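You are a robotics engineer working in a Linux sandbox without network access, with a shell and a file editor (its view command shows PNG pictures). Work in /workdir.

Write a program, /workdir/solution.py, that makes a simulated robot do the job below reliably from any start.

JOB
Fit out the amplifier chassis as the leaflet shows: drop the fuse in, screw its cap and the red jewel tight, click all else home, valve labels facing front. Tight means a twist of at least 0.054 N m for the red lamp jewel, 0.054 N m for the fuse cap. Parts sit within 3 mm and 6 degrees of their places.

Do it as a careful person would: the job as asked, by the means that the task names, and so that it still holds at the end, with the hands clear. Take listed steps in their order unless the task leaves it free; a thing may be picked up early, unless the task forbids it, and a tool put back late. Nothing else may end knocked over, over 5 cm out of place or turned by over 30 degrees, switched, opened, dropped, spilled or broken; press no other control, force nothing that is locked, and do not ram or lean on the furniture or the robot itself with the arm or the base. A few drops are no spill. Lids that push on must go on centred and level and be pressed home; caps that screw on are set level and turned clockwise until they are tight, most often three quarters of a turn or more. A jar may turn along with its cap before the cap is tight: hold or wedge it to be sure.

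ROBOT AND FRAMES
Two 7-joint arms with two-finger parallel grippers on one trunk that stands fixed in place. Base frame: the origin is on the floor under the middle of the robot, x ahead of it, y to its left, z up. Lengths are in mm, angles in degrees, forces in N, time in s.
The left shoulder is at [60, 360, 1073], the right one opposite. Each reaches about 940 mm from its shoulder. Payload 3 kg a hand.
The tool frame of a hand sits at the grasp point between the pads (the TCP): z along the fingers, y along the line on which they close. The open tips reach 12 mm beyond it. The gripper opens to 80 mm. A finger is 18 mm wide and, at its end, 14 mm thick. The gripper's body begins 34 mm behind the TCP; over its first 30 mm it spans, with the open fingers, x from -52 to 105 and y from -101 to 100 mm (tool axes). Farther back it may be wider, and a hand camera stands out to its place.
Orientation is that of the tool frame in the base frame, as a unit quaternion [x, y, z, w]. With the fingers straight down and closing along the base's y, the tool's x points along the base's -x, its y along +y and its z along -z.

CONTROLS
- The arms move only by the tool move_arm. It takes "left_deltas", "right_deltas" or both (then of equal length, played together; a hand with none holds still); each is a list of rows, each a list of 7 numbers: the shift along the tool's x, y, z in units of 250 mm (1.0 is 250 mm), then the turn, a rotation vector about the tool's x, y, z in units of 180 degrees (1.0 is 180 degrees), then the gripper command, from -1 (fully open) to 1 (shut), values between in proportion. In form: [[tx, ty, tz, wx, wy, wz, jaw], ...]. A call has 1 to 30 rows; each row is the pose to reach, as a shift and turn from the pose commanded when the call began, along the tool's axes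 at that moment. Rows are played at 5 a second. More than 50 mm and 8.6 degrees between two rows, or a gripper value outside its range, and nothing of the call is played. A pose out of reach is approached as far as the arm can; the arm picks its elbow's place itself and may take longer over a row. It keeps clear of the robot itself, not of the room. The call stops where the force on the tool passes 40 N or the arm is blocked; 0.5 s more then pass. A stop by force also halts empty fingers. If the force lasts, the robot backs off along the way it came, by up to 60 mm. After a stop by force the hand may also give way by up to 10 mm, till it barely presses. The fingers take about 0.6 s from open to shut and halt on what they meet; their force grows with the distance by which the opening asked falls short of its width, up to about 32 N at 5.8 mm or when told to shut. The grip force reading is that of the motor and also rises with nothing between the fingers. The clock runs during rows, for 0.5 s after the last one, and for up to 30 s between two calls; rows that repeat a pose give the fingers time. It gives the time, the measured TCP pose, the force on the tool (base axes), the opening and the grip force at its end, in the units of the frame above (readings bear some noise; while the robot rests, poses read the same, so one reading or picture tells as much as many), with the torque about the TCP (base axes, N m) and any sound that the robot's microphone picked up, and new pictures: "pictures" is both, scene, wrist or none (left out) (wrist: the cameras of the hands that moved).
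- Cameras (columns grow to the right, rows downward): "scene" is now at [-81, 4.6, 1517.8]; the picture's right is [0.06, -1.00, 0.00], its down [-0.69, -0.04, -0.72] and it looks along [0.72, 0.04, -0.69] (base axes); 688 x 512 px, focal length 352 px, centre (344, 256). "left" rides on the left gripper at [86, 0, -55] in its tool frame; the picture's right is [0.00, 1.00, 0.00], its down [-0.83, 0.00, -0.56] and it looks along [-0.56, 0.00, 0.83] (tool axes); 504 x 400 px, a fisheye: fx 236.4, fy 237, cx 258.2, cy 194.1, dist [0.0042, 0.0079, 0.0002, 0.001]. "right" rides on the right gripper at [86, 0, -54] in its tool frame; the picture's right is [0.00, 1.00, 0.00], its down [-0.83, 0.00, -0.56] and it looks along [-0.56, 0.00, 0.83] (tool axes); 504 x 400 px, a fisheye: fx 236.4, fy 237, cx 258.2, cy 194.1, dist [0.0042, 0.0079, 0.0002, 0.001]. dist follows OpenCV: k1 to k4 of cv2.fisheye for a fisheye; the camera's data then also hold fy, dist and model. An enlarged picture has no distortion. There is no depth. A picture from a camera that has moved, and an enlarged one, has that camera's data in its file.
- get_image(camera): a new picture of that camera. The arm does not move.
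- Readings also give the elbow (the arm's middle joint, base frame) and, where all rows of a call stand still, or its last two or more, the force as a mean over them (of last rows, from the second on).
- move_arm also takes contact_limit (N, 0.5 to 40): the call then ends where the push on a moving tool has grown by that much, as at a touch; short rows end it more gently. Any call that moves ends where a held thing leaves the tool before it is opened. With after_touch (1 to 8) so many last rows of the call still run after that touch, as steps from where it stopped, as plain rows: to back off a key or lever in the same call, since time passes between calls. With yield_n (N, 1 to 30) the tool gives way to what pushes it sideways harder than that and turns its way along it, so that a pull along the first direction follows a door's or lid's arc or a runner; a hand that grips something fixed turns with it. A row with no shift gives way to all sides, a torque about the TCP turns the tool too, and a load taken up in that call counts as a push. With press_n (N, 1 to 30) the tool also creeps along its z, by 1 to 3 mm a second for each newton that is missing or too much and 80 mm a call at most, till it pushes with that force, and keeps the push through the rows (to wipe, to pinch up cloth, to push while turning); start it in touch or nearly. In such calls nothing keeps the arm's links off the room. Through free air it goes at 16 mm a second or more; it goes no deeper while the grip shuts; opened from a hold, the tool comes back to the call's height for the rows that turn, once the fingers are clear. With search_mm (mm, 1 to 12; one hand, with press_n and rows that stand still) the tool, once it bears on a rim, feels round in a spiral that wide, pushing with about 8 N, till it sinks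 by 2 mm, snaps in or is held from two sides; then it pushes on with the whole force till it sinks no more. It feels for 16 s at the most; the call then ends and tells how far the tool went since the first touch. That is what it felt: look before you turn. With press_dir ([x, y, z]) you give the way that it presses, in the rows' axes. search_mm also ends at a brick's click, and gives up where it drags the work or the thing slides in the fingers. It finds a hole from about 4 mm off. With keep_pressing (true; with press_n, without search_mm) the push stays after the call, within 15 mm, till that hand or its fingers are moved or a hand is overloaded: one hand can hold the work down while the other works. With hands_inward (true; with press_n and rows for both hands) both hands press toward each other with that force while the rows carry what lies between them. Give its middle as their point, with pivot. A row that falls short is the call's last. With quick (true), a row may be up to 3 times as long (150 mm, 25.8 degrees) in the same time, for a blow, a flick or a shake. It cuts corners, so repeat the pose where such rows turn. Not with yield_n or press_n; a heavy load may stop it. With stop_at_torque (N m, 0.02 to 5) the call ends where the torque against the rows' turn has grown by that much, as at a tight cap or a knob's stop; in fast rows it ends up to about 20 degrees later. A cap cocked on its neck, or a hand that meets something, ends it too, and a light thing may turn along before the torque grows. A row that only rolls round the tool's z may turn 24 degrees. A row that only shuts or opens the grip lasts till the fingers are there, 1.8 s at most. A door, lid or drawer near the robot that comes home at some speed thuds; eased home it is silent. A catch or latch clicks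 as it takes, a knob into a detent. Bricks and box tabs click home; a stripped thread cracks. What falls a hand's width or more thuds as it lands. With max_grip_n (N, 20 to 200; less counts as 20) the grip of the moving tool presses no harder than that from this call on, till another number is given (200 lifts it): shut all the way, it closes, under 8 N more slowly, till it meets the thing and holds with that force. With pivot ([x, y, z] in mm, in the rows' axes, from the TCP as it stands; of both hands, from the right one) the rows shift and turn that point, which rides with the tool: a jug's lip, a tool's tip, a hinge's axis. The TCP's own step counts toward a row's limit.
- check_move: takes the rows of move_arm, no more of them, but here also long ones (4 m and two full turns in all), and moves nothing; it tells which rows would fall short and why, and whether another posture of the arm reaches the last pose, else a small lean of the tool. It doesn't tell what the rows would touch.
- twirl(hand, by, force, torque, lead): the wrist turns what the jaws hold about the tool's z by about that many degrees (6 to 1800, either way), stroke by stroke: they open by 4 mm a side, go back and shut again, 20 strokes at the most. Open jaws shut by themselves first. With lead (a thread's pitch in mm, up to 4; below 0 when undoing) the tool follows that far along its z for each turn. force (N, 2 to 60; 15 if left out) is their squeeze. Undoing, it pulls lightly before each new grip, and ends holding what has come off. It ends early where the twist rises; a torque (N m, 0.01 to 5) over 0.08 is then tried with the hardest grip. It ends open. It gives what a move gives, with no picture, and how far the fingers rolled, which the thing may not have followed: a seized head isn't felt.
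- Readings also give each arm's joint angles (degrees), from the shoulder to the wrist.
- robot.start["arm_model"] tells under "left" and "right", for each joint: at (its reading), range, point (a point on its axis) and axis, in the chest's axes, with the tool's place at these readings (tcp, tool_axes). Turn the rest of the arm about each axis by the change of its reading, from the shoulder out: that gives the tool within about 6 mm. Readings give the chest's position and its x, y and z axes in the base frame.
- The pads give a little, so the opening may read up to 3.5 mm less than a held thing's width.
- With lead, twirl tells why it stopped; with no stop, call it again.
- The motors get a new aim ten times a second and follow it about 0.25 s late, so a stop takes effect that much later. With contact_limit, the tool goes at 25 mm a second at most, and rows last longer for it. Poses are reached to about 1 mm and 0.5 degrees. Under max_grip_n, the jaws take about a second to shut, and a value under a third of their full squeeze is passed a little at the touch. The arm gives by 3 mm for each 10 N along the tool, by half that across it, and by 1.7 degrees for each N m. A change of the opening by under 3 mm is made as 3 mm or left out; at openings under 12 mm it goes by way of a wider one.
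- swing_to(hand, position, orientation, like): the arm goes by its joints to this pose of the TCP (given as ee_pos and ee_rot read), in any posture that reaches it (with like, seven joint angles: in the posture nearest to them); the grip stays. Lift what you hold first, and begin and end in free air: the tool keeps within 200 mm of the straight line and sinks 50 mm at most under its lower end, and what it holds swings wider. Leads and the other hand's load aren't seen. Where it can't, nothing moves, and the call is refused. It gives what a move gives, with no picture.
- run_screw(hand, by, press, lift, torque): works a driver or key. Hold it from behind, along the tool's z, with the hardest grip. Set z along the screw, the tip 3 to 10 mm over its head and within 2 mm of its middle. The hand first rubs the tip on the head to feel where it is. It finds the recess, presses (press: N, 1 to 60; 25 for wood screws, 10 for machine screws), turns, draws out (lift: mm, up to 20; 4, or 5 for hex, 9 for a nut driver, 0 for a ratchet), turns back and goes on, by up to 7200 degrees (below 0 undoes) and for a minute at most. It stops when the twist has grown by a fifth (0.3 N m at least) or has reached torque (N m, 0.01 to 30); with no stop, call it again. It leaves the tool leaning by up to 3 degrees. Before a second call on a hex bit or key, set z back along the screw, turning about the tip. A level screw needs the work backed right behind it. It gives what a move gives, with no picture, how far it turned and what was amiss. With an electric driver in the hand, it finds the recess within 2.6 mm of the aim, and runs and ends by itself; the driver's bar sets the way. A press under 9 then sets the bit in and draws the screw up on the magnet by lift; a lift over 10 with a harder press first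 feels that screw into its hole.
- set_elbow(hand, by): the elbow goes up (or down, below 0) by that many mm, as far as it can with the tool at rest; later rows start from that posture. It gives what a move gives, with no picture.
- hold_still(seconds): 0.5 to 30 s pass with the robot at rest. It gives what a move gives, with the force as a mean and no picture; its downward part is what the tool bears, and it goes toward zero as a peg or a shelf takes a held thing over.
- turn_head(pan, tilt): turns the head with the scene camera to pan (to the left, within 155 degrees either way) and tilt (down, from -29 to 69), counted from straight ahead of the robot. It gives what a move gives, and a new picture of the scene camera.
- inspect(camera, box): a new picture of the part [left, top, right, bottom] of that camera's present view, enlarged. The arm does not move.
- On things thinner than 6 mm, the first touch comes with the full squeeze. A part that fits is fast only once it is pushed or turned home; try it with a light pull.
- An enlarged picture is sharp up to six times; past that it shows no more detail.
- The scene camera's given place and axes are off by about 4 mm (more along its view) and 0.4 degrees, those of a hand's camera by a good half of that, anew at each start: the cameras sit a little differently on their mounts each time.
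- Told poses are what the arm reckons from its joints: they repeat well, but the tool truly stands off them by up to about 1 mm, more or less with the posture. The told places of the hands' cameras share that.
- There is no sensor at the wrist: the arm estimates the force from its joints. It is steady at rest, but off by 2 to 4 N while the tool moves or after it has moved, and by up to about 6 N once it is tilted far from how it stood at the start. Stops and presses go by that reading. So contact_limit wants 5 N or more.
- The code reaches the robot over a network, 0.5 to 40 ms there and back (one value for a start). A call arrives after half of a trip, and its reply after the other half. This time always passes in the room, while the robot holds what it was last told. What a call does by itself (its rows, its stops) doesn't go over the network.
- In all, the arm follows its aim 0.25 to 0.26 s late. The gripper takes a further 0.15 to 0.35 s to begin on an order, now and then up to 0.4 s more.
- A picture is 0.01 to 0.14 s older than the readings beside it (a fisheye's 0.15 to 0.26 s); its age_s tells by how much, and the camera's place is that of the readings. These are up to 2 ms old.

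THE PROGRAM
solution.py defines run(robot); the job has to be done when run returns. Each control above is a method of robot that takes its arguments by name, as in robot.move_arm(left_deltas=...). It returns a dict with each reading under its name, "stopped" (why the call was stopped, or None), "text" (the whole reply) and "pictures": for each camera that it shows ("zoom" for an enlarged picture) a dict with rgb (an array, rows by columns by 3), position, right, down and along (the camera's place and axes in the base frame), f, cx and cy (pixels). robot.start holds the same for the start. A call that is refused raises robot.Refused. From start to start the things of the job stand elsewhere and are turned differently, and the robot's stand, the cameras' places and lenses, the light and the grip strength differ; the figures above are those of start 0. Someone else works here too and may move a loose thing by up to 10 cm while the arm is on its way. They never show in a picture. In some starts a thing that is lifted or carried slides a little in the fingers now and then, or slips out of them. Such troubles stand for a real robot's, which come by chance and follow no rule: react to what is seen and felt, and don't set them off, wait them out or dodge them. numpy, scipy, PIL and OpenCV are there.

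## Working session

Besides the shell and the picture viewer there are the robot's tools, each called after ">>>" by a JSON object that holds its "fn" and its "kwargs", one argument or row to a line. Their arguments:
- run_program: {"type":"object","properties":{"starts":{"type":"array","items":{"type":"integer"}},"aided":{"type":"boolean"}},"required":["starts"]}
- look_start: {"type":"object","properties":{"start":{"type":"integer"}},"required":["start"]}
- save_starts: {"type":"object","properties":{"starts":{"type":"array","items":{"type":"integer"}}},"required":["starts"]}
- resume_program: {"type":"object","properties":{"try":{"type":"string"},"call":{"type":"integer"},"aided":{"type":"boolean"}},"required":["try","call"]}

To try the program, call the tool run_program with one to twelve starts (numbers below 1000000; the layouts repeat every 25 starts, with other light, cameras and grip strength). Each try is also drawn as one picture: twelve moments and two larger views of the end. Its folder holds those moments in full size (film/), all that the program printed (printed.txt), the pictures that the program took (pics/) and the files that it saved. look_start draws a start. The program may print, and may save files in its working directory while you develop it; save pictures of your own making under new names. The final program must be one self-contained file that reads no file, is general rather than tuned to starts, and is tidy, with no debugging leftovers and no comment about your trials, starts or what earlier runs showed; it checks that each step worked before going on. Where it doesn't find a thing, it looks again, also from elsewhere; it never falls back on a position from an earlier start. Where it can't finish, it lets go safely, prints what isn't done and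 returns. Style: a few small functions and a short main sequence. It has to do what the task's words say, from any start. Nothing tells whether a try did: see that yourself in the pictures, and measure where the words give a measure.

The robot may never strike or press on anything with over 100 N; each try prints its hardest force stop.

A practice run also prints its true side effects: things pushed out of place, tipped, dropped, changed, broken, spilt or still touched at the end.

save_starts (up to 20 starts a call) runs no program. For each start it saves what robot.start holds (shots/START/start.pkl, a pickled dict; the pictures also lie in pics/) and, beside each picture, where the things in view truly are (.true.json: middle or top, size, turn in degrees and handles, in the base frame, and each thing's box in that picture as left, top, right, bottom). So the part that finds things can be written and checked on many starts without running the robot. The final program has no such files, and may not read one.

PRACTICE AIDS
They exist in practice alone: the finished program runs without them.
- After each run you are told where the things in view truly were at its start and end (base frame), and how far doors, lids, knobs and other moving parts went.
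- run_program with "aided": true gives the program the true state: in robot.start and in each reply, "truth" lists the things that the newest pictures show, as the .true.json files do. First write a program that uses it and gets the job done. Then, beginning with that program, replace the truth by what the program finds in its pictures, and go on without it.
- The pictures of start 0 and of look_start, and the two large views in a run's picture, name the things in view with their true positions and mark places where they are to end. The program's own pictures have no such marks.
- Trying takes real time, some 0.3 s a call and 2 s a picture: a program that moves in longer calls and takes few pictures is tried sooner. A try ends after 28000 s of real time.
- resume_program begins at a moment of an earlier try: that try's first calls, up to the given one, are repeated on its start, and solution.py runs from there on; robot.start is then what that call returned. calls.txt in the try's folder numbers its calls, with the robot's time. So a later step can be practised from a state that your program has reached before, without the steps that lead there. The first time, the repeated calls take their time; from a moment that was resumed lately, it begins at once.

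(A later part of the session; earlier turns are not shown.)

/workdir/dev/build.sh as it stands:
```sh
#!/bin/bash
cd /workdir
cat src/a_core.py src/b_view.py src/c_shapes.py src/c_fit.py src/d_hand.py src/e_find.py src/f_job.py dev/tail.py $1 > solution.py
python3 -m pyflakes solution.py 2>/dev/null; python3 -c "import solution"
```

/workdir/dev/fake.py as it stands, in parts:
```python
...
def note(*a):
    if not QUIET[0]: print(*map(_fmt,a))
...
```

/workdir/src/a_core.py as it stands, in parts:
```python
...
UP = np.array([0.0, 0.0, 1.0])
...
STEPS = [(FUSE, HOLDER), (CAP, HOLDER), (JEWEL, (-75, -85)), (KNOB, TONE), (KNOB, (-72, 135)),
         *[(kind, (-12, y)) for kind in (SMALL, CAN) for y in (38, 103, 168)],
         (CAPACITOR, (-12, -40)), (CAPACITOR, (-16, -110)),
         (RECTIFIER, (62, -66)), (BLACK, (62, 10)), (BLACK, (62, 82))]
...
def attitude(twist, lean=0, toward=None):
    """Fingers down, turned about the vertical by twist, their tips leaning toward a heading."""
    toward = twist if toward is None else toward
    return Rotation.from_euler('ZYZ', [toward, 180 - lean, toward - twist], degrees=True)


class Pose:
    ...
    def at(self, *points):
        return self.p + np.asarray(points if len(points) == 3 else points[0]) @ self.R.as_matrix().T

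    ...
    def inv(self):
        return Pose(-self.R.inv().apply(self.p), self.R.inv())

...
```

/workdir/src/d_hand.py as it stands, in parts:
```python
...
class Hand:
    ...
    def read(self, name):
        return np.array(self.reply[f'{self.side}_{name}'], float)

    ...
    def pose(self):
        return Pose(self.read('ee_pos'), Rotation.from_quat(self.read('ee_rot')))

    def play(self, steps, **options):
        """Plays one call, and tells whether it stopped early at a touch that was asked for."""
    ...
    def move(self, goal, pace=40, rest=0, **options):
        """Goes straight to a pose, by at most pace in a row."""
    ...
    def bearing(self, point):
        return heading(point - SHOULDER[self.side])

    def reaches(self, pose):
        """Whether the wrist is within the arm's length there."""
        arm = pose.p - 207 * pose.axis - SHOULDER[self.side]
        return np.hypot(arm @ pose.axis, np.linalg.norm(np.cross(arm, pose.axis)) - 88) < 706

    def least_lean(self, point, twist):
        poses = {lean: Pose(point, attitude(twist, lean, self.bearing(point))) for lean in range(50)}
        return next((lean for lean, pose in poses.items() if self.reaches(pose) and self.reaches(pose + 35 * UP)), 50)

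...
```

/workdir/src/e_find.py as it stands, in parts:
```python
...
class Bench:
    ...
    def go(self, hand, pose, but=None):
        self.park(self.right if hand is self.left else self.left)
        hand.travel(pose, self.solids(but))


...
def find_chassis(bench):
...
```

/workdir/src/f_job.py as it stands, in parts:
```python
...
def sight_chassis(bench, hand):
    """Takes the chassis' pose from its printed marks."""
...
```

```bash
cd /workdir; d=$(ls -d runs/* | tail -1); echo $d; cut -c1-120 $d/notes.txt | head -100
```

```text
runs/027_start5
#6 scene chassis 0.56 [743.2 166.8 795.5] 0.80 [742.3 170.1 795.5]
#15    > move_arm stopped in row 7 (left hand): the force on the tool passed its limit at 40 N (the readings are from af
#15 TRY 185 -30 True [-0.9 0.7 1.1] [-4.1 -0.2 2.5]
#18      chassis [739.4 180.6 795.5] 0.86
#22    > move_arm stopped in row 10 (left hand): the force on the tool passed its limit at 46 N (the readings are from a
#22 TRY 185 -30 True [5.3 3.7 2.4] [-2.6 -0.7 2]
#27      chassis [742.3 180.5 795.5] -0.22
#33    > move_arm stopped in row 9 (left hand): the force on the tool passed its limit at 40 N (the readings are from af
#33 TRY -190 30 True [2.9 -0.5 0.8] [-2.7 -0.1 0.9]
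#39      chassis [742.8 180.5 795.5] -0.15
#43    > move_arm stopped in row 11 (left hand): the force on the tool passed its limit at 40 N (the readings are from a
#43 TRY -190 30 True [9 -4.8 2.5] [-3.6 2.1 2.2]
#49      chassis [746.7 179.8 795.5] 0.89
#55    > move_arm stopped in row 6 (left hand): the force on the tool passed its limit at 40 N (the readings are from af
#55 TRY 185 -30 True [-1.8 0.8 0.7] [-1.9 -0.8 1.9]
#60      chassis [746.5 179.8 795.5] 0.79
#66    > move_arm stopped in row 7 (left hand): the force on the tool passed its limit at 43 N (the readings are from af
#66 TRY 185 -30 True [-0.2 1.2 0.8] [-5.1 -1.2 2.4]
#71      chassis [746.9 180.4 795.5] 0.63
#76    > move_arm stopped in row 8 (left hand): the force on the tool passed its limit at 40 N (the readings are from af
#76 TRY 185 30 True [0.8 -0.5 1.9] [0.6 0.3 0.8]
#81      chassis [748.2 180.1 795.5] 0.33
#86    > move_arm stopped in row 8 (left hand): the force on the tool passed its limit at 46 N (the readings are from af
#86 TRY 185 30 True [1.9 -0 1.7] [-4 -0.2 1]
#89      chassis [750.2 180.5 795.5] -0.08
#96    > move_arm stopped in row 8 (left hand): the force on the tool passed its limit at 40 N (the readings are from af
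#96 TRY -190 -30 True [1.1 0.6 0.4] [-1.7 0.2 -0.4]
#101      chassis [750.1 180.2 795.5] -0.02
#108    > move_arm stopped in row 9 (left hand): the force on the tool passed its limit at 40 N (the readings are from a
#108 TRY -190 -30 True [4.7 -0.2 1] [-2.7 -0.3 0.4]
#114      chassis [752.1 179.4 795.5] 0.59
#119    > move_arm stopped in row 7 (left hand): the force on the tool passed its limit at 52 N (the readings are from a
#119 TRY 185 30 True [0.8 1 0.6] [-3.8 -0.6 1.3]
#124      chassis [753.2 179.9 795.5] 0.33
#129    > move_arm stopped in row 10 (left hand): the force on the tool passed its limit at 42 N (the readings are from 
#129 TRY 185 30 True [5.9 0.6 2.7] [-3.1 0.6 0.2]
#134      chassis [757.4 180.1 795.5] -0.79
#140    > move_arm stopped in row 8 (left hand): the force on the tool passed its limit at 40 N (the readings are from a
#140 TRY -190 -30 True [1.4 -0.2 0.4] [-1.9 0.5 1.9]
#146      chassis [757.6 180 795.5] -0.69
#153 TRY -190 -30 True [2.5 -0.7 1] [0.8 0.7 0.2]
#160      chassis [758.8 179.4 795.5] -0.24
#166    > move_arm stopped in row 9 (left hand): the force on the tool passed its limit at 40 N (the readings are from a
#166 TRY -190 30 True [3.8 -1.8 0.9] [-2.1 1.5 1.1]
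#172      chassis [759.6 179.3 795.5] 0.03
#177    > move_arm stopped in row 7 (left hand): the force on the tool passed its limit at 46 N (the readings are from a
#177 TRY 185 30 True [-0.5 -0.4 -0.2] [-2 -0.4 0.1]
#181      chassis [760.1 179.4 795.5] -0.10
#188 TRY -190 -30 True [3 0.1 -0.6] [0.4 0.2 -0.2]
#195      chassis [761.4 178.9 795.5] 0.40
#201    > move_arm stopped in row 8 (left hand): the force on the tool passed its limit at 52 N (the readings are from a
#201 TRY 185 -30 True [3 1.7 2] [-3.2 -2 2.6]
#204      chassis [765 179.9 795.5] -0.14
#209    > move_arm stopped in row 8 (left hand): the force on the tool passed its limit at 40 N (the readings are from a
#209 TRY -190 30 True [1.7 -1.4 0.8] [-1.2 0.5 1.7]
#213      chassis [764.3 179.1 795.5] -0.04
#219    > move_arm stopped in row 12 (left hand): the force on the tool passed its limit at 41 N (the readings are from 
#219 TRY -190 30 True [9.2 -4.3 2.7] [-3.9 1.4 1.9]
#225      chassis [767.6 178.4 795.5] 0.97
#225 real time 287.05 cpu 9.42
```

```bash
cd /workdir; cat > dev/push2.py <<'EOF'

def dev_run(robot):
    bench = Bench(robot); hand = bench.left
    bench.chassis = find_chassis(bench); bench.fitted = list(STEPS)
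    sight_chassis(bench, hand)
    for way in ['yield', 'lift', 'press', 'steps', 'slow', 'upright'] * 2:
      for _ in range(2):
        y = 185 if bench.chassis.yaw > 0 else -198
        point = bench.chassis.at(-118 + 3 * (way == 'upright'), y, -20)
        touch = Pose(point, attitude(0, max(25 * (way != 'upright'), hand.least_lean(point + [20, 0, 0], 0)), hand.bearing(point)))
        hand.opening = 16
        bench.go(hand, touch + [-20, 0, 0])
        hand.move(touch + [-5, 0, 0], 3, contact_limit=20)
        if way == 'yield': stopped = hand.move(touch + [19, 0, 0], 2, yield_n=3)
        if way == 'lift': stopped = hand.play([Pose(touch.R.inv().apply([2 * k, 0, min(2 * k, 14) * .9])) for k in range(1, 13)], contact_limit=38)
        if way == 'press': stopped = hand.play([Pose()] * 6, press_n=28, press_dir=list(touch.R.inv().apply([1, 0, .2])))
        if way == 'steps':
            for k in range(8):
                if stopped := hand.play([Pose(touch.R.inv().apply([k, 0, 0])) for k in (1, 2, 3)], contact_limit=38): break
        if way == 'slow': stopped = hand.play([Pose(touch.R.inv().apply([.8 * k, 0, 0])) for k in range(1, 31)], contact_limit=38)
        if way == 'upright': stopped = hand.move(touch + [19, 0, 0], 2, contact_limit=38)
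        note('TRY', way, y, stopped, hand.pose.p - touch.p, hand.read('wrist_force'))
        with suppress(Trouble):
            hand.move(hand.pose + [-14, 0, 0], 1.5)
            hand.move(hand.pose + [-20, 0, 0], 10)
        sight_chassis(bench, hand)
        note('     chassis', bench.chassis.p, bench.chassis.yaw)
EOF
dev/build.sh dev/push2.py
```

```text
(no output)
```

>>> {"fn": "resume_program", "kwargs": {
  "try": "022_start5",
  "call": 809,
  "aided": true
}}

```text
start 5: the program ran to its end; ended at 1756 s after 347 calls; force stops 12, the hardest at 50 N; side effects: kit chassis was pushed out of place; picture: runs/028_start5/film.png
truly, at the start (base frame, mm): small valve middle [728.0, 590.0, 776.0], turned -92.0 degrees; small valve middle [726.0, 528.0, 776.0], turned -92.0 degrees; small valve middle [724.0, 466.0, 776.0], turned -92.0 degrees; black based valve middle [813.0, 587.0, 802.0], turned -92.0 degrees; black based valve middle [811.0, 525.0, 802.0], turned -92.0 degrees; rectifier valve middle [809.0, 463.0, 808.0], turned -92.0 degrees; screening can middle [776.0, -125.0, 776.0], turned -91.0 degrees; screening can middle [775.0, -189.0, 776.0], turned -91.0 degrees; screening can middle [773.0, -253.0, 776.0], turned -91.0 degrees; blue smoothing capacitor middle [842.0, -150.0, 777.0], turned -91.0 degrees; blue smoothing capacitor middle [841.0, -230.0, 777.0], turned -91.0 degrees; amplifier knob middle [683.0, -119.0, 754.0], turned -91.0 degrees; amplifier knob middle [727.0, -166.0, 754.0], turned -91.0 degrees; red lamp jewel middle [679.0, -191.0, 758.0], turned -91.0 degrees; fuse cap middle [726.0, -218.0, 758.0], turned -91.0 degrees; chassis parts tray middle [767.0, -189.0, 749.0], turned -91.0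 degrees
truly, at the end (base frame, mm): small valve middle [814.0, 274.0, 824.0], turned -89.0 degrees; black based valve middle [888.0, 253.0, 850.0], turned -89.0 degrees; black based valve middle [888.0, 181.0, 850.0], turned -93.0 degrees; rectifier valve middle [888.0, 105.0, 857.0], turned -87.0 degrees; screening can middle [814.0, 209.0, 827.0], turned -124.0 degrees; screening can middle [814.0, 274.0, 827.0], turned -91.0 degrees; screening can middle [814.0, 339.0, 827.0], turned -92.0 degrees; blue smoothing capacitor middle [814.0, 131.0, 827.0], turned -91.0 degrees; blue smoothing capacitor middle [810.0, 61.0, 827.0], turned -91.0 degrees; amplifier knob middle [754.0, 239.0, 806.0], turned -92.0 degrees; amplifier knob middle [754.0, 306.0, 806.0], turned -60.0 degrees; red lamp jewel middle [751.0, 86.0, 810.0], turned -92.0 degrees; fuse cap middle [758.0, 3.0, 819.0], turned -92.0 degrees; amplifier chassis middle [826.0, 171.0, 803.0], turned -90.0 degrees; valve stand middle [771.0, 526.0, 751.0], turned -92.0 degrees; right lead tray middle [881.0, 144.0, 541.0], turned 89.0 degrees
```

```bash
cd /workdir; d=$(ls -d runs/* | tail -1); echo $d; sed 's/ (left hand): the force on the tool passed its limit//; s/(the readings.*//' $d/notes.txt | cut -c1-150 | head -100
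```

```text
runs/028_start5
#6 scene chassis 0.56 [743.2 166.8 795.5] 0.80 [742.3 170.1 795.5]
#17 TRY yield 185 False [10.9 -0.8 -3.5] [-19.5 -0.3 0.5]
#23      chassis [745.6 180.4 795.5] -1.05
#30    > move_arm stopped in row 13 at 47 N 
#30 TRY yield -198 True [6.2 -1 4.1] [-1.3 -0.9 0]
#37      chassis [748.4 179.8 795.5] -0.14
#44    > move_arm stopped in row 9 at 40 N 
#44 TRY lift -198 True [1.6 -2.5 6.3] [1.3 0.1 -0.9]
#51      chassis [749.3 179.6 795.5] 0.06
#57 TRY lift 185 False [12.4 0.7 10.7] [-18.2 -2.2 0.1]
#63      chassis [757.3 179.8 795.5] -2.19
#70 TRY press -198 False [8.2 -2 1] [-20.1 -0.3 -0.5]
#76      chassis [761 179.3 795.5] -1.00
#82 TRY press -198 False [7.9 -3 4.5] [-22.3 0.1 4.7]
#90      chassis [765.7 179.2 795.5] 0.13
#103 TRY steps 185 False [11.3 0.4 -1.9] [-18 0.9 -0.2]
#104    > move_arm stopped in row 6 at 40 N 
#109      chassis [773.3 179 795.5] -1.97
#122 TRY steps -198 False [10 -2.4 -4.1] [-21.5 -0.4 0.6]
#130      chassis [778.1 179.2 795.5] -0.48
#137    > move_arm stopped in row 21 at 40 N 
#137 TRY slow -198 True [0.8 -0.1 -0.5] [1 -0.3 0.4]
#144      chassis [778.4 179.2 795.5] -0.40
#150    > move_arm stopped in row 21 at 40 N 
#150 TRY slow -198 True [2.3 -1.3 1.3] [1 -0.6 0.2]
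#157      chassis [779.3 178.7 795.5] -0.07
#164 TRY upright -198 False [10.7 -4.4 1.5] [-27.7 -4.6 10]
#171      chassis [785 178.5 795.5] 1.43
#175    > move_arm stopped in row 7 at 40 N 
#175 TRY upright 185 True [-0.3 0.5 0.8] [-0.7 -1.5 1.5]
#181      chassis [786 178.8 795.5] 1.20
#186 TRY yield 185 False [11.8 0.4 0.4] [-21.1 -0.1 0.3]
#193      chassis [793.3 178.6 795.5] -0.97
#200    > move_arm stopped in row 11 at 42 N 
#200 TRY yield -198 True [4.2 -1.5 0] [-0.2 -0.9 0.4]
#207      chassis [795.3 178.5 795.5] -0.38
#214    > move_arm stopped in row 9 at 40 N 
#214 TRY lift -198 True [1.6 -0.8 6.5] [0.3 -0.3 -0.8]
#220      chassis [796.4 178 795.5] -0.07
#227    > move_arm stopped in row 8 at 40 N 
#227 TRY lift -198 True [1.4 -1.1 5.6] [0.2 0.2 0.2]
#234      chassis [797 177.4 795.5] 0.19
#238 TRY press 185 False [6 -0.6 1.1] [-20 -0.8 -0.2]
#243      chassis [801.7 177.8 795.5] -0.98
#250    > move_arm stopped in row 5 at 50 N 
#250 TRY press -198 True [2.5 -1.7 2] [-2.3 0.3 0.7]
#256      chassis [802.6 177.2 795.5] -0.65
#268    > move_arm stopped in row 2 at 40 N 
#268 TRY steps -198 True [0.8 -0.6 0.5] [-3.6 0.5 3.9]
#275      chassis [802.8 177.1 795.5] -0.56
#288    > move_arm stopped in row 3 at 48 N 
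#288 TRY steps -198 True [4 -1.5 1.5] [-3.2 0.1 2.1]
#295      chassis [804.9 176.8 795.5] 0.00
#300 TRY slow 185 False [11.2 0.5 -3.7] [-22.1 0.4 -0.1]
#307      chassis [812.1 176.9 795.5] -2.09
#312 TRY slow -198 False [10.5 -2.6 -3.4] [-19.9 0 0.6]
#320      chassis [817.2 176.7 795.5] -0.62
#327 TRY upright -198 False [10.5 -5.1 1.1] [-24.4 -5 8.7]
#335      chassis [822.5 176.7 795.5] 0.86
#341 TRY upright 185 True [6.7 0.8 0.7] [2 -1.1 0.2]
#347      chassis [827.8 176.8 795.5] -0.50
#347 real time 544.04 cpu 11.91
```

```bash
cd /workdir; cat > dev/push2.py <<'EOF'

def dev_run(robot):
    bench = Bench(robot); hand = bench.left
    bench.chassis = find_chassis(bench); bench.fitted = list(STEPS)
    sight_chassis(bench, hand)
    for y, twist, slope, side in ((185, -30, 0, 0), (-190, 30, 0, 0), (185, -30, 1, 0), (-190, 30, 1, .3), (185, 0, -.5, 0), (-198, 0, .5, .4)):
        point = bench.chassis.at(-118 - abs(twist) / 3, y + twist / 3, -20)
        touch = Pose(point, attitude(twist, 25, hand.bearing(point)))
        hand.opening = 16
        bench.go(hand, touch + [-18, 0, 0])
        hand.move(touch + [-4, 0, 0], 3, contact_limit=20)
        note('TRY', y, twist, slope, side)
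        for k in range(9):
            stopped = hand.play([Pose(touch.R.inv().apply(np.array([1, side, slope]) * j * 1.1)) for j in (1, 2)], contact_limit=40)
            note('  ', hand.pose.p - touch.p, hand.read('wrist_force'), hand.read('wrist_torque'))
            if stopped: break
        with suppress(Trouble):
            hand.move(hand.pose + [-14, 0, 0], 1.5)
            hand.move(hand.pose + [-20, 0, 0], 10)
        sight_chassis(bench, hand)
        note('     chassis', bench.chassis.p, bench.chassis.yaw)
EOF
dev/build.sh dev/push2.py
```

```text
(no output)
```

>>> {"fn": "resume_program", "kwargs": {
  "try": "022_start5",
  "call": 809,
  "aided": true
}}

```text
start 5: the program ran to its end; ended at 1402 s after 124 calls; force stops 3, the hardest at 40 N; side effects: kit chassis was pushed out of place; picture: runs/029_start5/film.png
truly, at the start (base frame, mm): small valve middle [728.0, 590.0, 776.0], turned -92.0 degrees; small valve middle [726.0, 528.0, 776.0], turned -92.0 degrees; small valve middle [724.0, 466.0, 776.0], turned -92.0 degrees; black based valve middle [813.0, 587.0, 802.0], turned -92.0 degrees; black based valve middle [811.0, 525.0, 802.0], turned -92.0 degrees; rectifier valve middle [809.0, 463.0, 808.0], turned -92.0 degrees; screening can middle [776.0, -125.0, 776.0], turned -91.0 degrees; screening can middle [775.0, -189.0, 776.0], turned -91.0 degrees; screening can middle [773.0, -253.0, 776.0], turned -91.0 degrees; blue smoothing capacitor middle [842.0, -150.0, 777.0], turned -91.0 degrees; blue smoothing capacitor middle [841.0, -230.0, 777.0], turned -91.0 degrees; amplifier knob middle [683.0, -119.0, 754.0], turned -91.0 degrees; amplifier knob middle [727.0, -166.0, 754.0], turned -91.0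 degrees; red lamp jewel middle [679.0, -191.0, 758.0], turned -91.0 degrees; fuse cap middle [726.0, -218.0, 758.0], turned -91.0 degrees; chassis parts tray middle [767.0, -189.0, 749.0], turned -91.0 degrees
truly, at the end (base frame, mm): small valve middle [742.0, 343.0, 824.0], turned -91.0 degrees; small valve middle [741.0, 278.0, 824.0], turned -90.0 degrees; black based valve middle [815.0, 256.0, 850.0], turned -90.0 degrees; black based valve middle [814.0, 184.0, 850.0], turned -94.0 degrees; rectifier valve middle [813.0, 108.0, 857.0], turned -88.0 degrees; screening can middle [740.0, 213.0, 827.0], turned -125.0 degrees; screening can middle [741.0, 278.0, 827.0], turned -92.0 degrees; screening can middle [742.0, 343.0, 827.0], turned -92.0 degrees; blue smoothing capacitor middle [739.0, 135.0, 827.0], turned -92.0 degrees; blue smoothing capacitor middle [734.0, 66.0, 827.0], turned -92.0 degrees; amplifier knob middle [681.0, 244.0, 806.0], turned -92.0 degrees; amplifier knob middle [682.0, 311.0, 806.0], turned -60.0 degrees; red lamp jewel middle [675.0, 91.0, 810.0], turned -92.0 degrees; fuse cap middle [681.0, 8.0, 819.0], turned -91.0 degrees; amplifier chassis middle [751.0, 175.0, 803.0], turned -91.0 degrees; valve stand middle [771.0, 526.0, 751.0], turned -92.0 degrees
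```

```bash
cd /workdir; d=$(ls -d runs/* | tail -1); echo $d; sed 's/ (left hand): the force on the tool passed its limit//; s/(the readings.*//' $d/notes.txt | cut -c1-150 | head -100
```

```text
runs/029_start5
#6 scene chassis 0.57 [743.2 166.8 795.5] 0.80 [742.3 170.5 795.5]
#16 TRY 185 -30 0 0
#17    [-1.8 0.7 0.2] [-0.4 0.1 0.6] [-0.2 0 0]
#18    [-1.7 0.7 0.3] [-5.3 1 1.2] [-0.2 0 0.1]
#19    [-1.6 0.8 0.4] [-10.9 0.2 2.5] [-0.2 0 0.2]
#20    [-1.4 0.8 0.5] [-15.7 -0.4 4.4] [-0.1 -0.1 0.3]
#21    [-1.3 1 0.6] [-21.1 -1.1 6.2] [-0.1 -0.1 0.4]
#22    > move_arm stopped in row 2 at 40 N 
#22    [-1.2 2 0.7] [0.1 -0.2 0.2] [0.1 0.1 0]
#26      chassis [739.5 180.4 795.5] 0.80
#30 TRY -190 30 0 0
#31    [-1.6 0.4 0.2] [0 -2.1 -0.1] [0.2 -0 0.2]
#32    [0.9 -0.2 0.3] [-0.6 -0.2 -0.5] [0 -0.1 -0]
#33    [1.2 -0.4 0.4] [-2.4 -0.1 -1.1] [-0 -0.1 -0.1]
#34    [1.3 -0.5 0.5] [-7.3 1.3 -0.1] [-0.1 -0.1 -0.2]
#35    [1.4 -0.5 0.5] [-12.7 2.8 3.3] [-0.1 -0.1 -0.2]
#36    [1.7 -0.8 0.7] [-21.8 6.1 5.1] [-0.1 -0.2 -0.3]
#37    > move_arm stopped in row 2 at 40 N 
#37    [3.1 -1.3 1.7] [-2.7 0 0.4] [0.1 0.1 0.1]
#42      chassis [739.8 180.3 795.5] 1.04
#47 TRY 185 -30 1 0
#48    [-2.2 0.3 1.9] [-0.2 -1 -1.3] [0 -0.2 0]
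#49    [-1.6 0.3 2.5] [-5.1 0.5 -3.6] [-0.1 -0.1 0.1]
#50    [-1.4 0.5 2.7] [-8.7 -0.2 -6.7] [-0.1 0.1 -0]
#51    [-1.3 0.5 2.9] [-13.5 -0.1 -9.7] [-0.2 0.1 0.2]
#52    [0.5 2.2 6.3] [-14.6 0.3 -7.6] [-0.1 0.1 0.4]
#53    [3.4 3.7 10.9] [-13.8 2.2 -3.2] [0.1 0.2 0.2]
#54    [4.7 3.7 12.1] [-16.8 4 -4] [0 0.2 0.3]
#55    [6.3 4.1 14.3] [-20.1 5.4 -2.5] [-0.1 0 0.2]
#56    [8.3 4.7 16.1] [-16.9 5.6 -5.2] [-0 0.3 0.3]
#62      chassis [744.6 181.5 795.5] -0.47
#67 TRY -190 30 1 0.30
#68    [-2.4 1.3 2.5] [0.5 -1 -1.2] [-0 0.1 0.3]
#69    [-0.2 1.3 4.5] [0 -1.6 -0.8] [0.1 -0 0]
#70    [1.5 2.3 6.5] [-2.3 -2.5 -0.2] [0.1 0.2 -0]
#71    [1.7 2.3 6.7] [-5.8 -2 -1.9] [0.1 0.3 -0]
#72    [1.8 2.4 6.8] [-7 -3.3 -5.4] [0 0.4 -0.1]
#73    [1.7 2 7.2] [-10.6 -3.9 -8.4] [0.1 0.4 -0.1]
#74    [3.3 1.4 9.5] [-14.9 -5 -8.5] [0.1 0.3 -0.2]
#75    [5.4 0.8 13.1] [-14.5 -6.8 -7.7] [0.1 0.1 -0.3]
#76    [5.5 0.9 13.3] [-15.8 -8.3 -9.9] [0 0.1 -0.4]
#83      chassis [746.7 180.7 795.5] 0.17
#88 TRY 185 0 -0.50 0
#89    [-2.4 0.3 -1.6] [-2.3 0 0.7] [-0.1 -0.1 0.1]
#90    [-2.4 0 -3] [-8.2 -1.4 0.5] [0.1 0.1 0.2]
#91    [-2.4 0.1 -5] [-12.3 -1.6 2] [0.1 0.3 0.2]
#92    [-2.3 -0.2 -6.7] [-19 -2 0.7] [0.1 0.1 0.3]
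#93    [0.1 0.1 -7.7] [-19 -0.8 0.9] [0 0.1 0.2]
#94    [2.6 -0.1 -9.2] [-18.5 -0.7 0.9] [-0 0.2 0]
#95    [4.5 -0.2 -10] [-18.2 -0.4 1.1] [0.1 0.4 -0.1]
#96    [7 -0.2 -10.6] [-18.9 -0.3 0.3] [0.1 0.2 -0.2]
#97    [8.5 -0.3 -11.8] [-19.9 -0.9 1.7] [0.1 0.2 -0.2]
#104      chassis [752.6 180.5 795.5] -1.41
#110 TRY -198 0 0.50 0.40
#111    [-2.5 0.5 0.9] [0.8 -0.7 0.6] [0 0.1 0.2]
#112    [-0.1 2 2.5] [-0.2 -2.5 -0.9] [0.3 0 0.2]
#113    [0.4 2 3] [-5.2 -2.7 -1.2] [0.3 0.1 0.2]
#114    [0.4 2.1 3] [-8.2 -5 -2.9] [0.3 0.2 0.3]
#115    [0.4 2.2 3.2] [-14.4 -4.6 -2.7] [0.2 0.2 0.4]
#116    [0.5 2.3 3.2] [-17.1 -6.2 -4] [0.2 0.3 0.5]
#117    > move_arm stopped in row 2 at 40 N 
#117    [1.3 2.9 3.5] [-0.4 -0.8 1.2] [0.1 0.1 0.1]
#124      chassis [752.8 180.9 795.5] -1.23
#124 real time 186.43 cpu 4.47
```

```bash
cd /workdir; cat > dev/push2.py <<'EOF'

def dev_run(robot):
    bench = Bench(robot); hand = bench.left
    bench.chassis = find_chassis(bench); bench.fitted = list(STEPS)
    sight_chassis(bench, hand)
    for k in range(14):
        y = 197 if bench.chassis.yaw > 0 else -199
        pace = (2, 4)[k // 2 % 2]
        point = bench.chassis.at(-105, y, -12)
        poses = [Pose(point, attitude(bench.chassis.yaw - 90, lean, bench.chassis.yaw)) * Pose([0, 40, -12]) for lean in range(18, 60, 2)]
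        touch = next(p for p in poses if hand.reaches(p + [35, 0, 30]))
        hand.opening = 80
        bench.go(hand, touch + [-12, 0, 0])
        stopped = hand.move(touch + [32, 0, 3], pace, contact_limit=38)
        note('TRY', y, pace, touch.axis, stopped, hand.pose.p - touch.p, hand.read('wrist_force'), hand.read('opening'))
        with suppress(Trouble):
            hand.move(hand.pose + [-20, 0, 0], 5)
        hand.move(hand.pose + 50 * UP)
        sight_chassis(bench, hand)
        note('     chassis', bench.chassis.p, bench.chassis.yaw)
EOF
dev/build.sh dev/push2.py
```

```text
(no output)
```

>>> {"fn": "resume_program", "kwargs": {
  "try": "022_start5",
  "call": 809,
  "aided": true
}}

```text
start 5: the program ran to its end; ended at 1493 s after 177 calls; force stops 11, the hardest at 51 N; side effects: kit chassis was pushed out of place; picture: runs/030_start5/film.png
truly, at the start (base frame, mm): small valve middle [728.0, 590.0, 776.0], turned -92.0 degrees; small valve middle [726.0, 528.0, 776.0], turned -92.0 degrees; small valve middle [724.0, 466.0, 776.0], turned -92.0 degrees; black based valve middle [813.0, 587.0, 802.0], turned -92.0 degrees; black based valve middle [811.0, 525.0, 802.0], turned -92.0 degrees; rectifier valve middle [809.0, 463.0, 808.0], turned -92.0 degrees; screening can middle [776.0, -125.0, 776.0], turned -91.0 degrees; screening can middle [775.0, -189.0, 776.0], turned -91.0 degrees; screening can middle [773.0, -253.0, 776.0], turned -91.0 degrees; blue smoothing capacitor middle [842.0, -150.0, 777.0], turned -91.0 degrees; blue smoothing capacitor middle [841.0, -230.0, 777.0], turned -91.0 degrees; amplifier knob middle [683.0, -119.0, 754.0], turned -91.0 degrees; amplifier knob middle [727.0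, -166.0, 754.0], turned -91.0 degrees; red lamp jewel middle [679.0, -191.0, 758.0], turned -91.0 degrees; fuse cap middle [726.0, -218.0, 758.0], turned -91.0 degrees; chassis parts tray middle [767.0, -189.0, 749.0], turned -91.0 degrees
truly, at the end (base frame, mm): small valve middle [799.0, 341.0, 824.0], turned -88.0 degrees; small valve middle [801.0, 276.0, 824.0], turned -87.0 degrees; black based valve middle [876.0, 258.0, 850.0], turned -87.0 degrees; black based valve middle [878.0, 186.0, 850.0], turned -91.0 degrees; rectifier valve middle [881.0, 110.0, 857.0], turned -85.0 degrees; screening can middle [803.0, 212.0, 827.0], turned -122.0 degrees; screening can middle [801.0, 277.0, 827.0], turned -89.0 degrees; screening can middle [799.0, 341.0, 827.0], turned -90.0 degrees; blue smoothing capacitor middle [806.0, 134.0, 827.0], turned -89.0 degrees; blue smoothing capacitor middle [804.0, 64.0, 827.0], turned -89.0 degrees; amplifier knob middle [742.0, 240.0, 806.0], turned -90.0 degrees; amplifier knob middle [740.0, 307.0, 806.0], turned -58.0 degrees; red lamp jewel middle [744.0, 87.0, 810.0], turned -90.0 degrees; fuse cap middle [754.0, 4.0, 819.0], turned -88.0 degrees; amplifier chassis middle [817.0, 174.0, 803.0], turned -88.0 degrees; valve stand middle [771.0, 526.0, 751.0], turned -92.0 degrees
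```

```bash
cd /workdir; d=$(ls -d runs/* | tail -1); echo $d; sed 's/ (left hand): the force on the tool passed its limit//; s/(the readings.*//' $d/notes.txt | cut -c1-150 | head -100
```

```text
runs/030_start5
#6 scene chassis 0.57 [743.2 166.8 795.5] 0.80 [742.3 170.5 795.5]
#13    > move_arm stopped in row 13 at 40 N 
#13 TRY 197 2 [0.3 0 -1] True [2.9 0.9 0.8] [-0.8 -1.3 0] [80]
#20      chassis [741 180.2 795.5] 0.28
#25    > move_arm stopped in row 17 at 40 N 
#25 TRY 197 2 [0.3 0 -1] True [8.9 1 0.2] [-0.6 0 -1.4] [80]
#32      chassis [746.6 181 795.5] -1.31
#36    > move_arm stopped in row 10 at 48 N 
#36 TRY -199 4 [0.3 -0 -1] True [10.4 -5.3 0.9] [-3.7 0.5 2.2] [80]
#44      chassis [751.4 179.9 795.5] 0.22
#49    > move_arm stopped in row 8 at 40 N 
#49 TRY 197 4 [0.3 0 -1] True [3.2 -0.2 -1.9] [-1.2 -2.1 2.8] [80]
#56      chassis [753.9 180.2 795.5] -0.54
#61    > move_arm stopped in row 22 at 40 N 
#61 TRY -199 2 [0.3 -0 -1] True [20.6 -4.6 3.5] [-1.6 0.9 2.2] [80]
#69      chassis [764.2 179.4 795.5] 2.40
#74    > move_arm stopped in row 17 at 40 N 
#74 TRY 197 2 [0.3 0 -1] True [10.1 0.8 1.9] [0.2 0.3 0.2] [80]
#80      chassis [770.3 179.9 795.5] 0.67
#84    > move_arm stopped in row 9 at 40 N 
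#84 TRY 197 4 [0.3 0 -1] True [6.3 1.2 -0.2] [-1.1 -0.9 -0.1] [80]
#90      chassis [774.2 180.3 795.5] -0.54
#96    > move_arm stopped in row 10 at 41 N 
#96 TRY -199 4 [0.3 -0 -1] True [8.9 -4.4 -0.5] [-1.5 0.2 -0.5] [80]
#104      chassis [778.2 179.2 795.5] 0.68
#109    > move_arm stopped in row 16 at 40 N 
#109 TRY 197 2 [0.3 0 -1] True [6.6 1 1.3] [-0.1 -1.1 1.6] [80]
#116      chassis [782.3 180 795.5] -0.53
#122 TRY -199 2 [0.3 -0 -1] False [22.2 -5.5 3.9] [-23.6 -2.7 6.2] [80]
#130      chassis [793.3 178.9 795.5] 2.58
#134 TRY 197 4 [0.3 0 -1] True [1.9 0.1 -0.1] [-0.2 -0.7 1.9] [80]
#141      chassis [795.8 179.6 795.5] 1.79
#146    > move_arm stopped in row 10 at 51 N 
#146 TRY 197 4 [0.3 0 -1] True [9.4 1.2 0.3] [1.2 -1 0.7] [80]
#153      chassis [801.4 179.9 795.5] 0.14
#158    > move_arm stopped in row 18 at 40 N 
#158 TRY 197 2 [0.3 0 -1] True [10.3 1.8 -0.4] [-2.6 -0.4 -0.2] [80]
#163      chassis [807.2 180.6 795.5] -1.63
#169 TRY -199 2 [0.3 -0 -1] False [22.3 -5.4 4.6] [-23.1 -2.4 6] [80]
#177      chassis [818.2 179.5 795.5] 1.54
#177 real time 248.68 cpu 8.07
```

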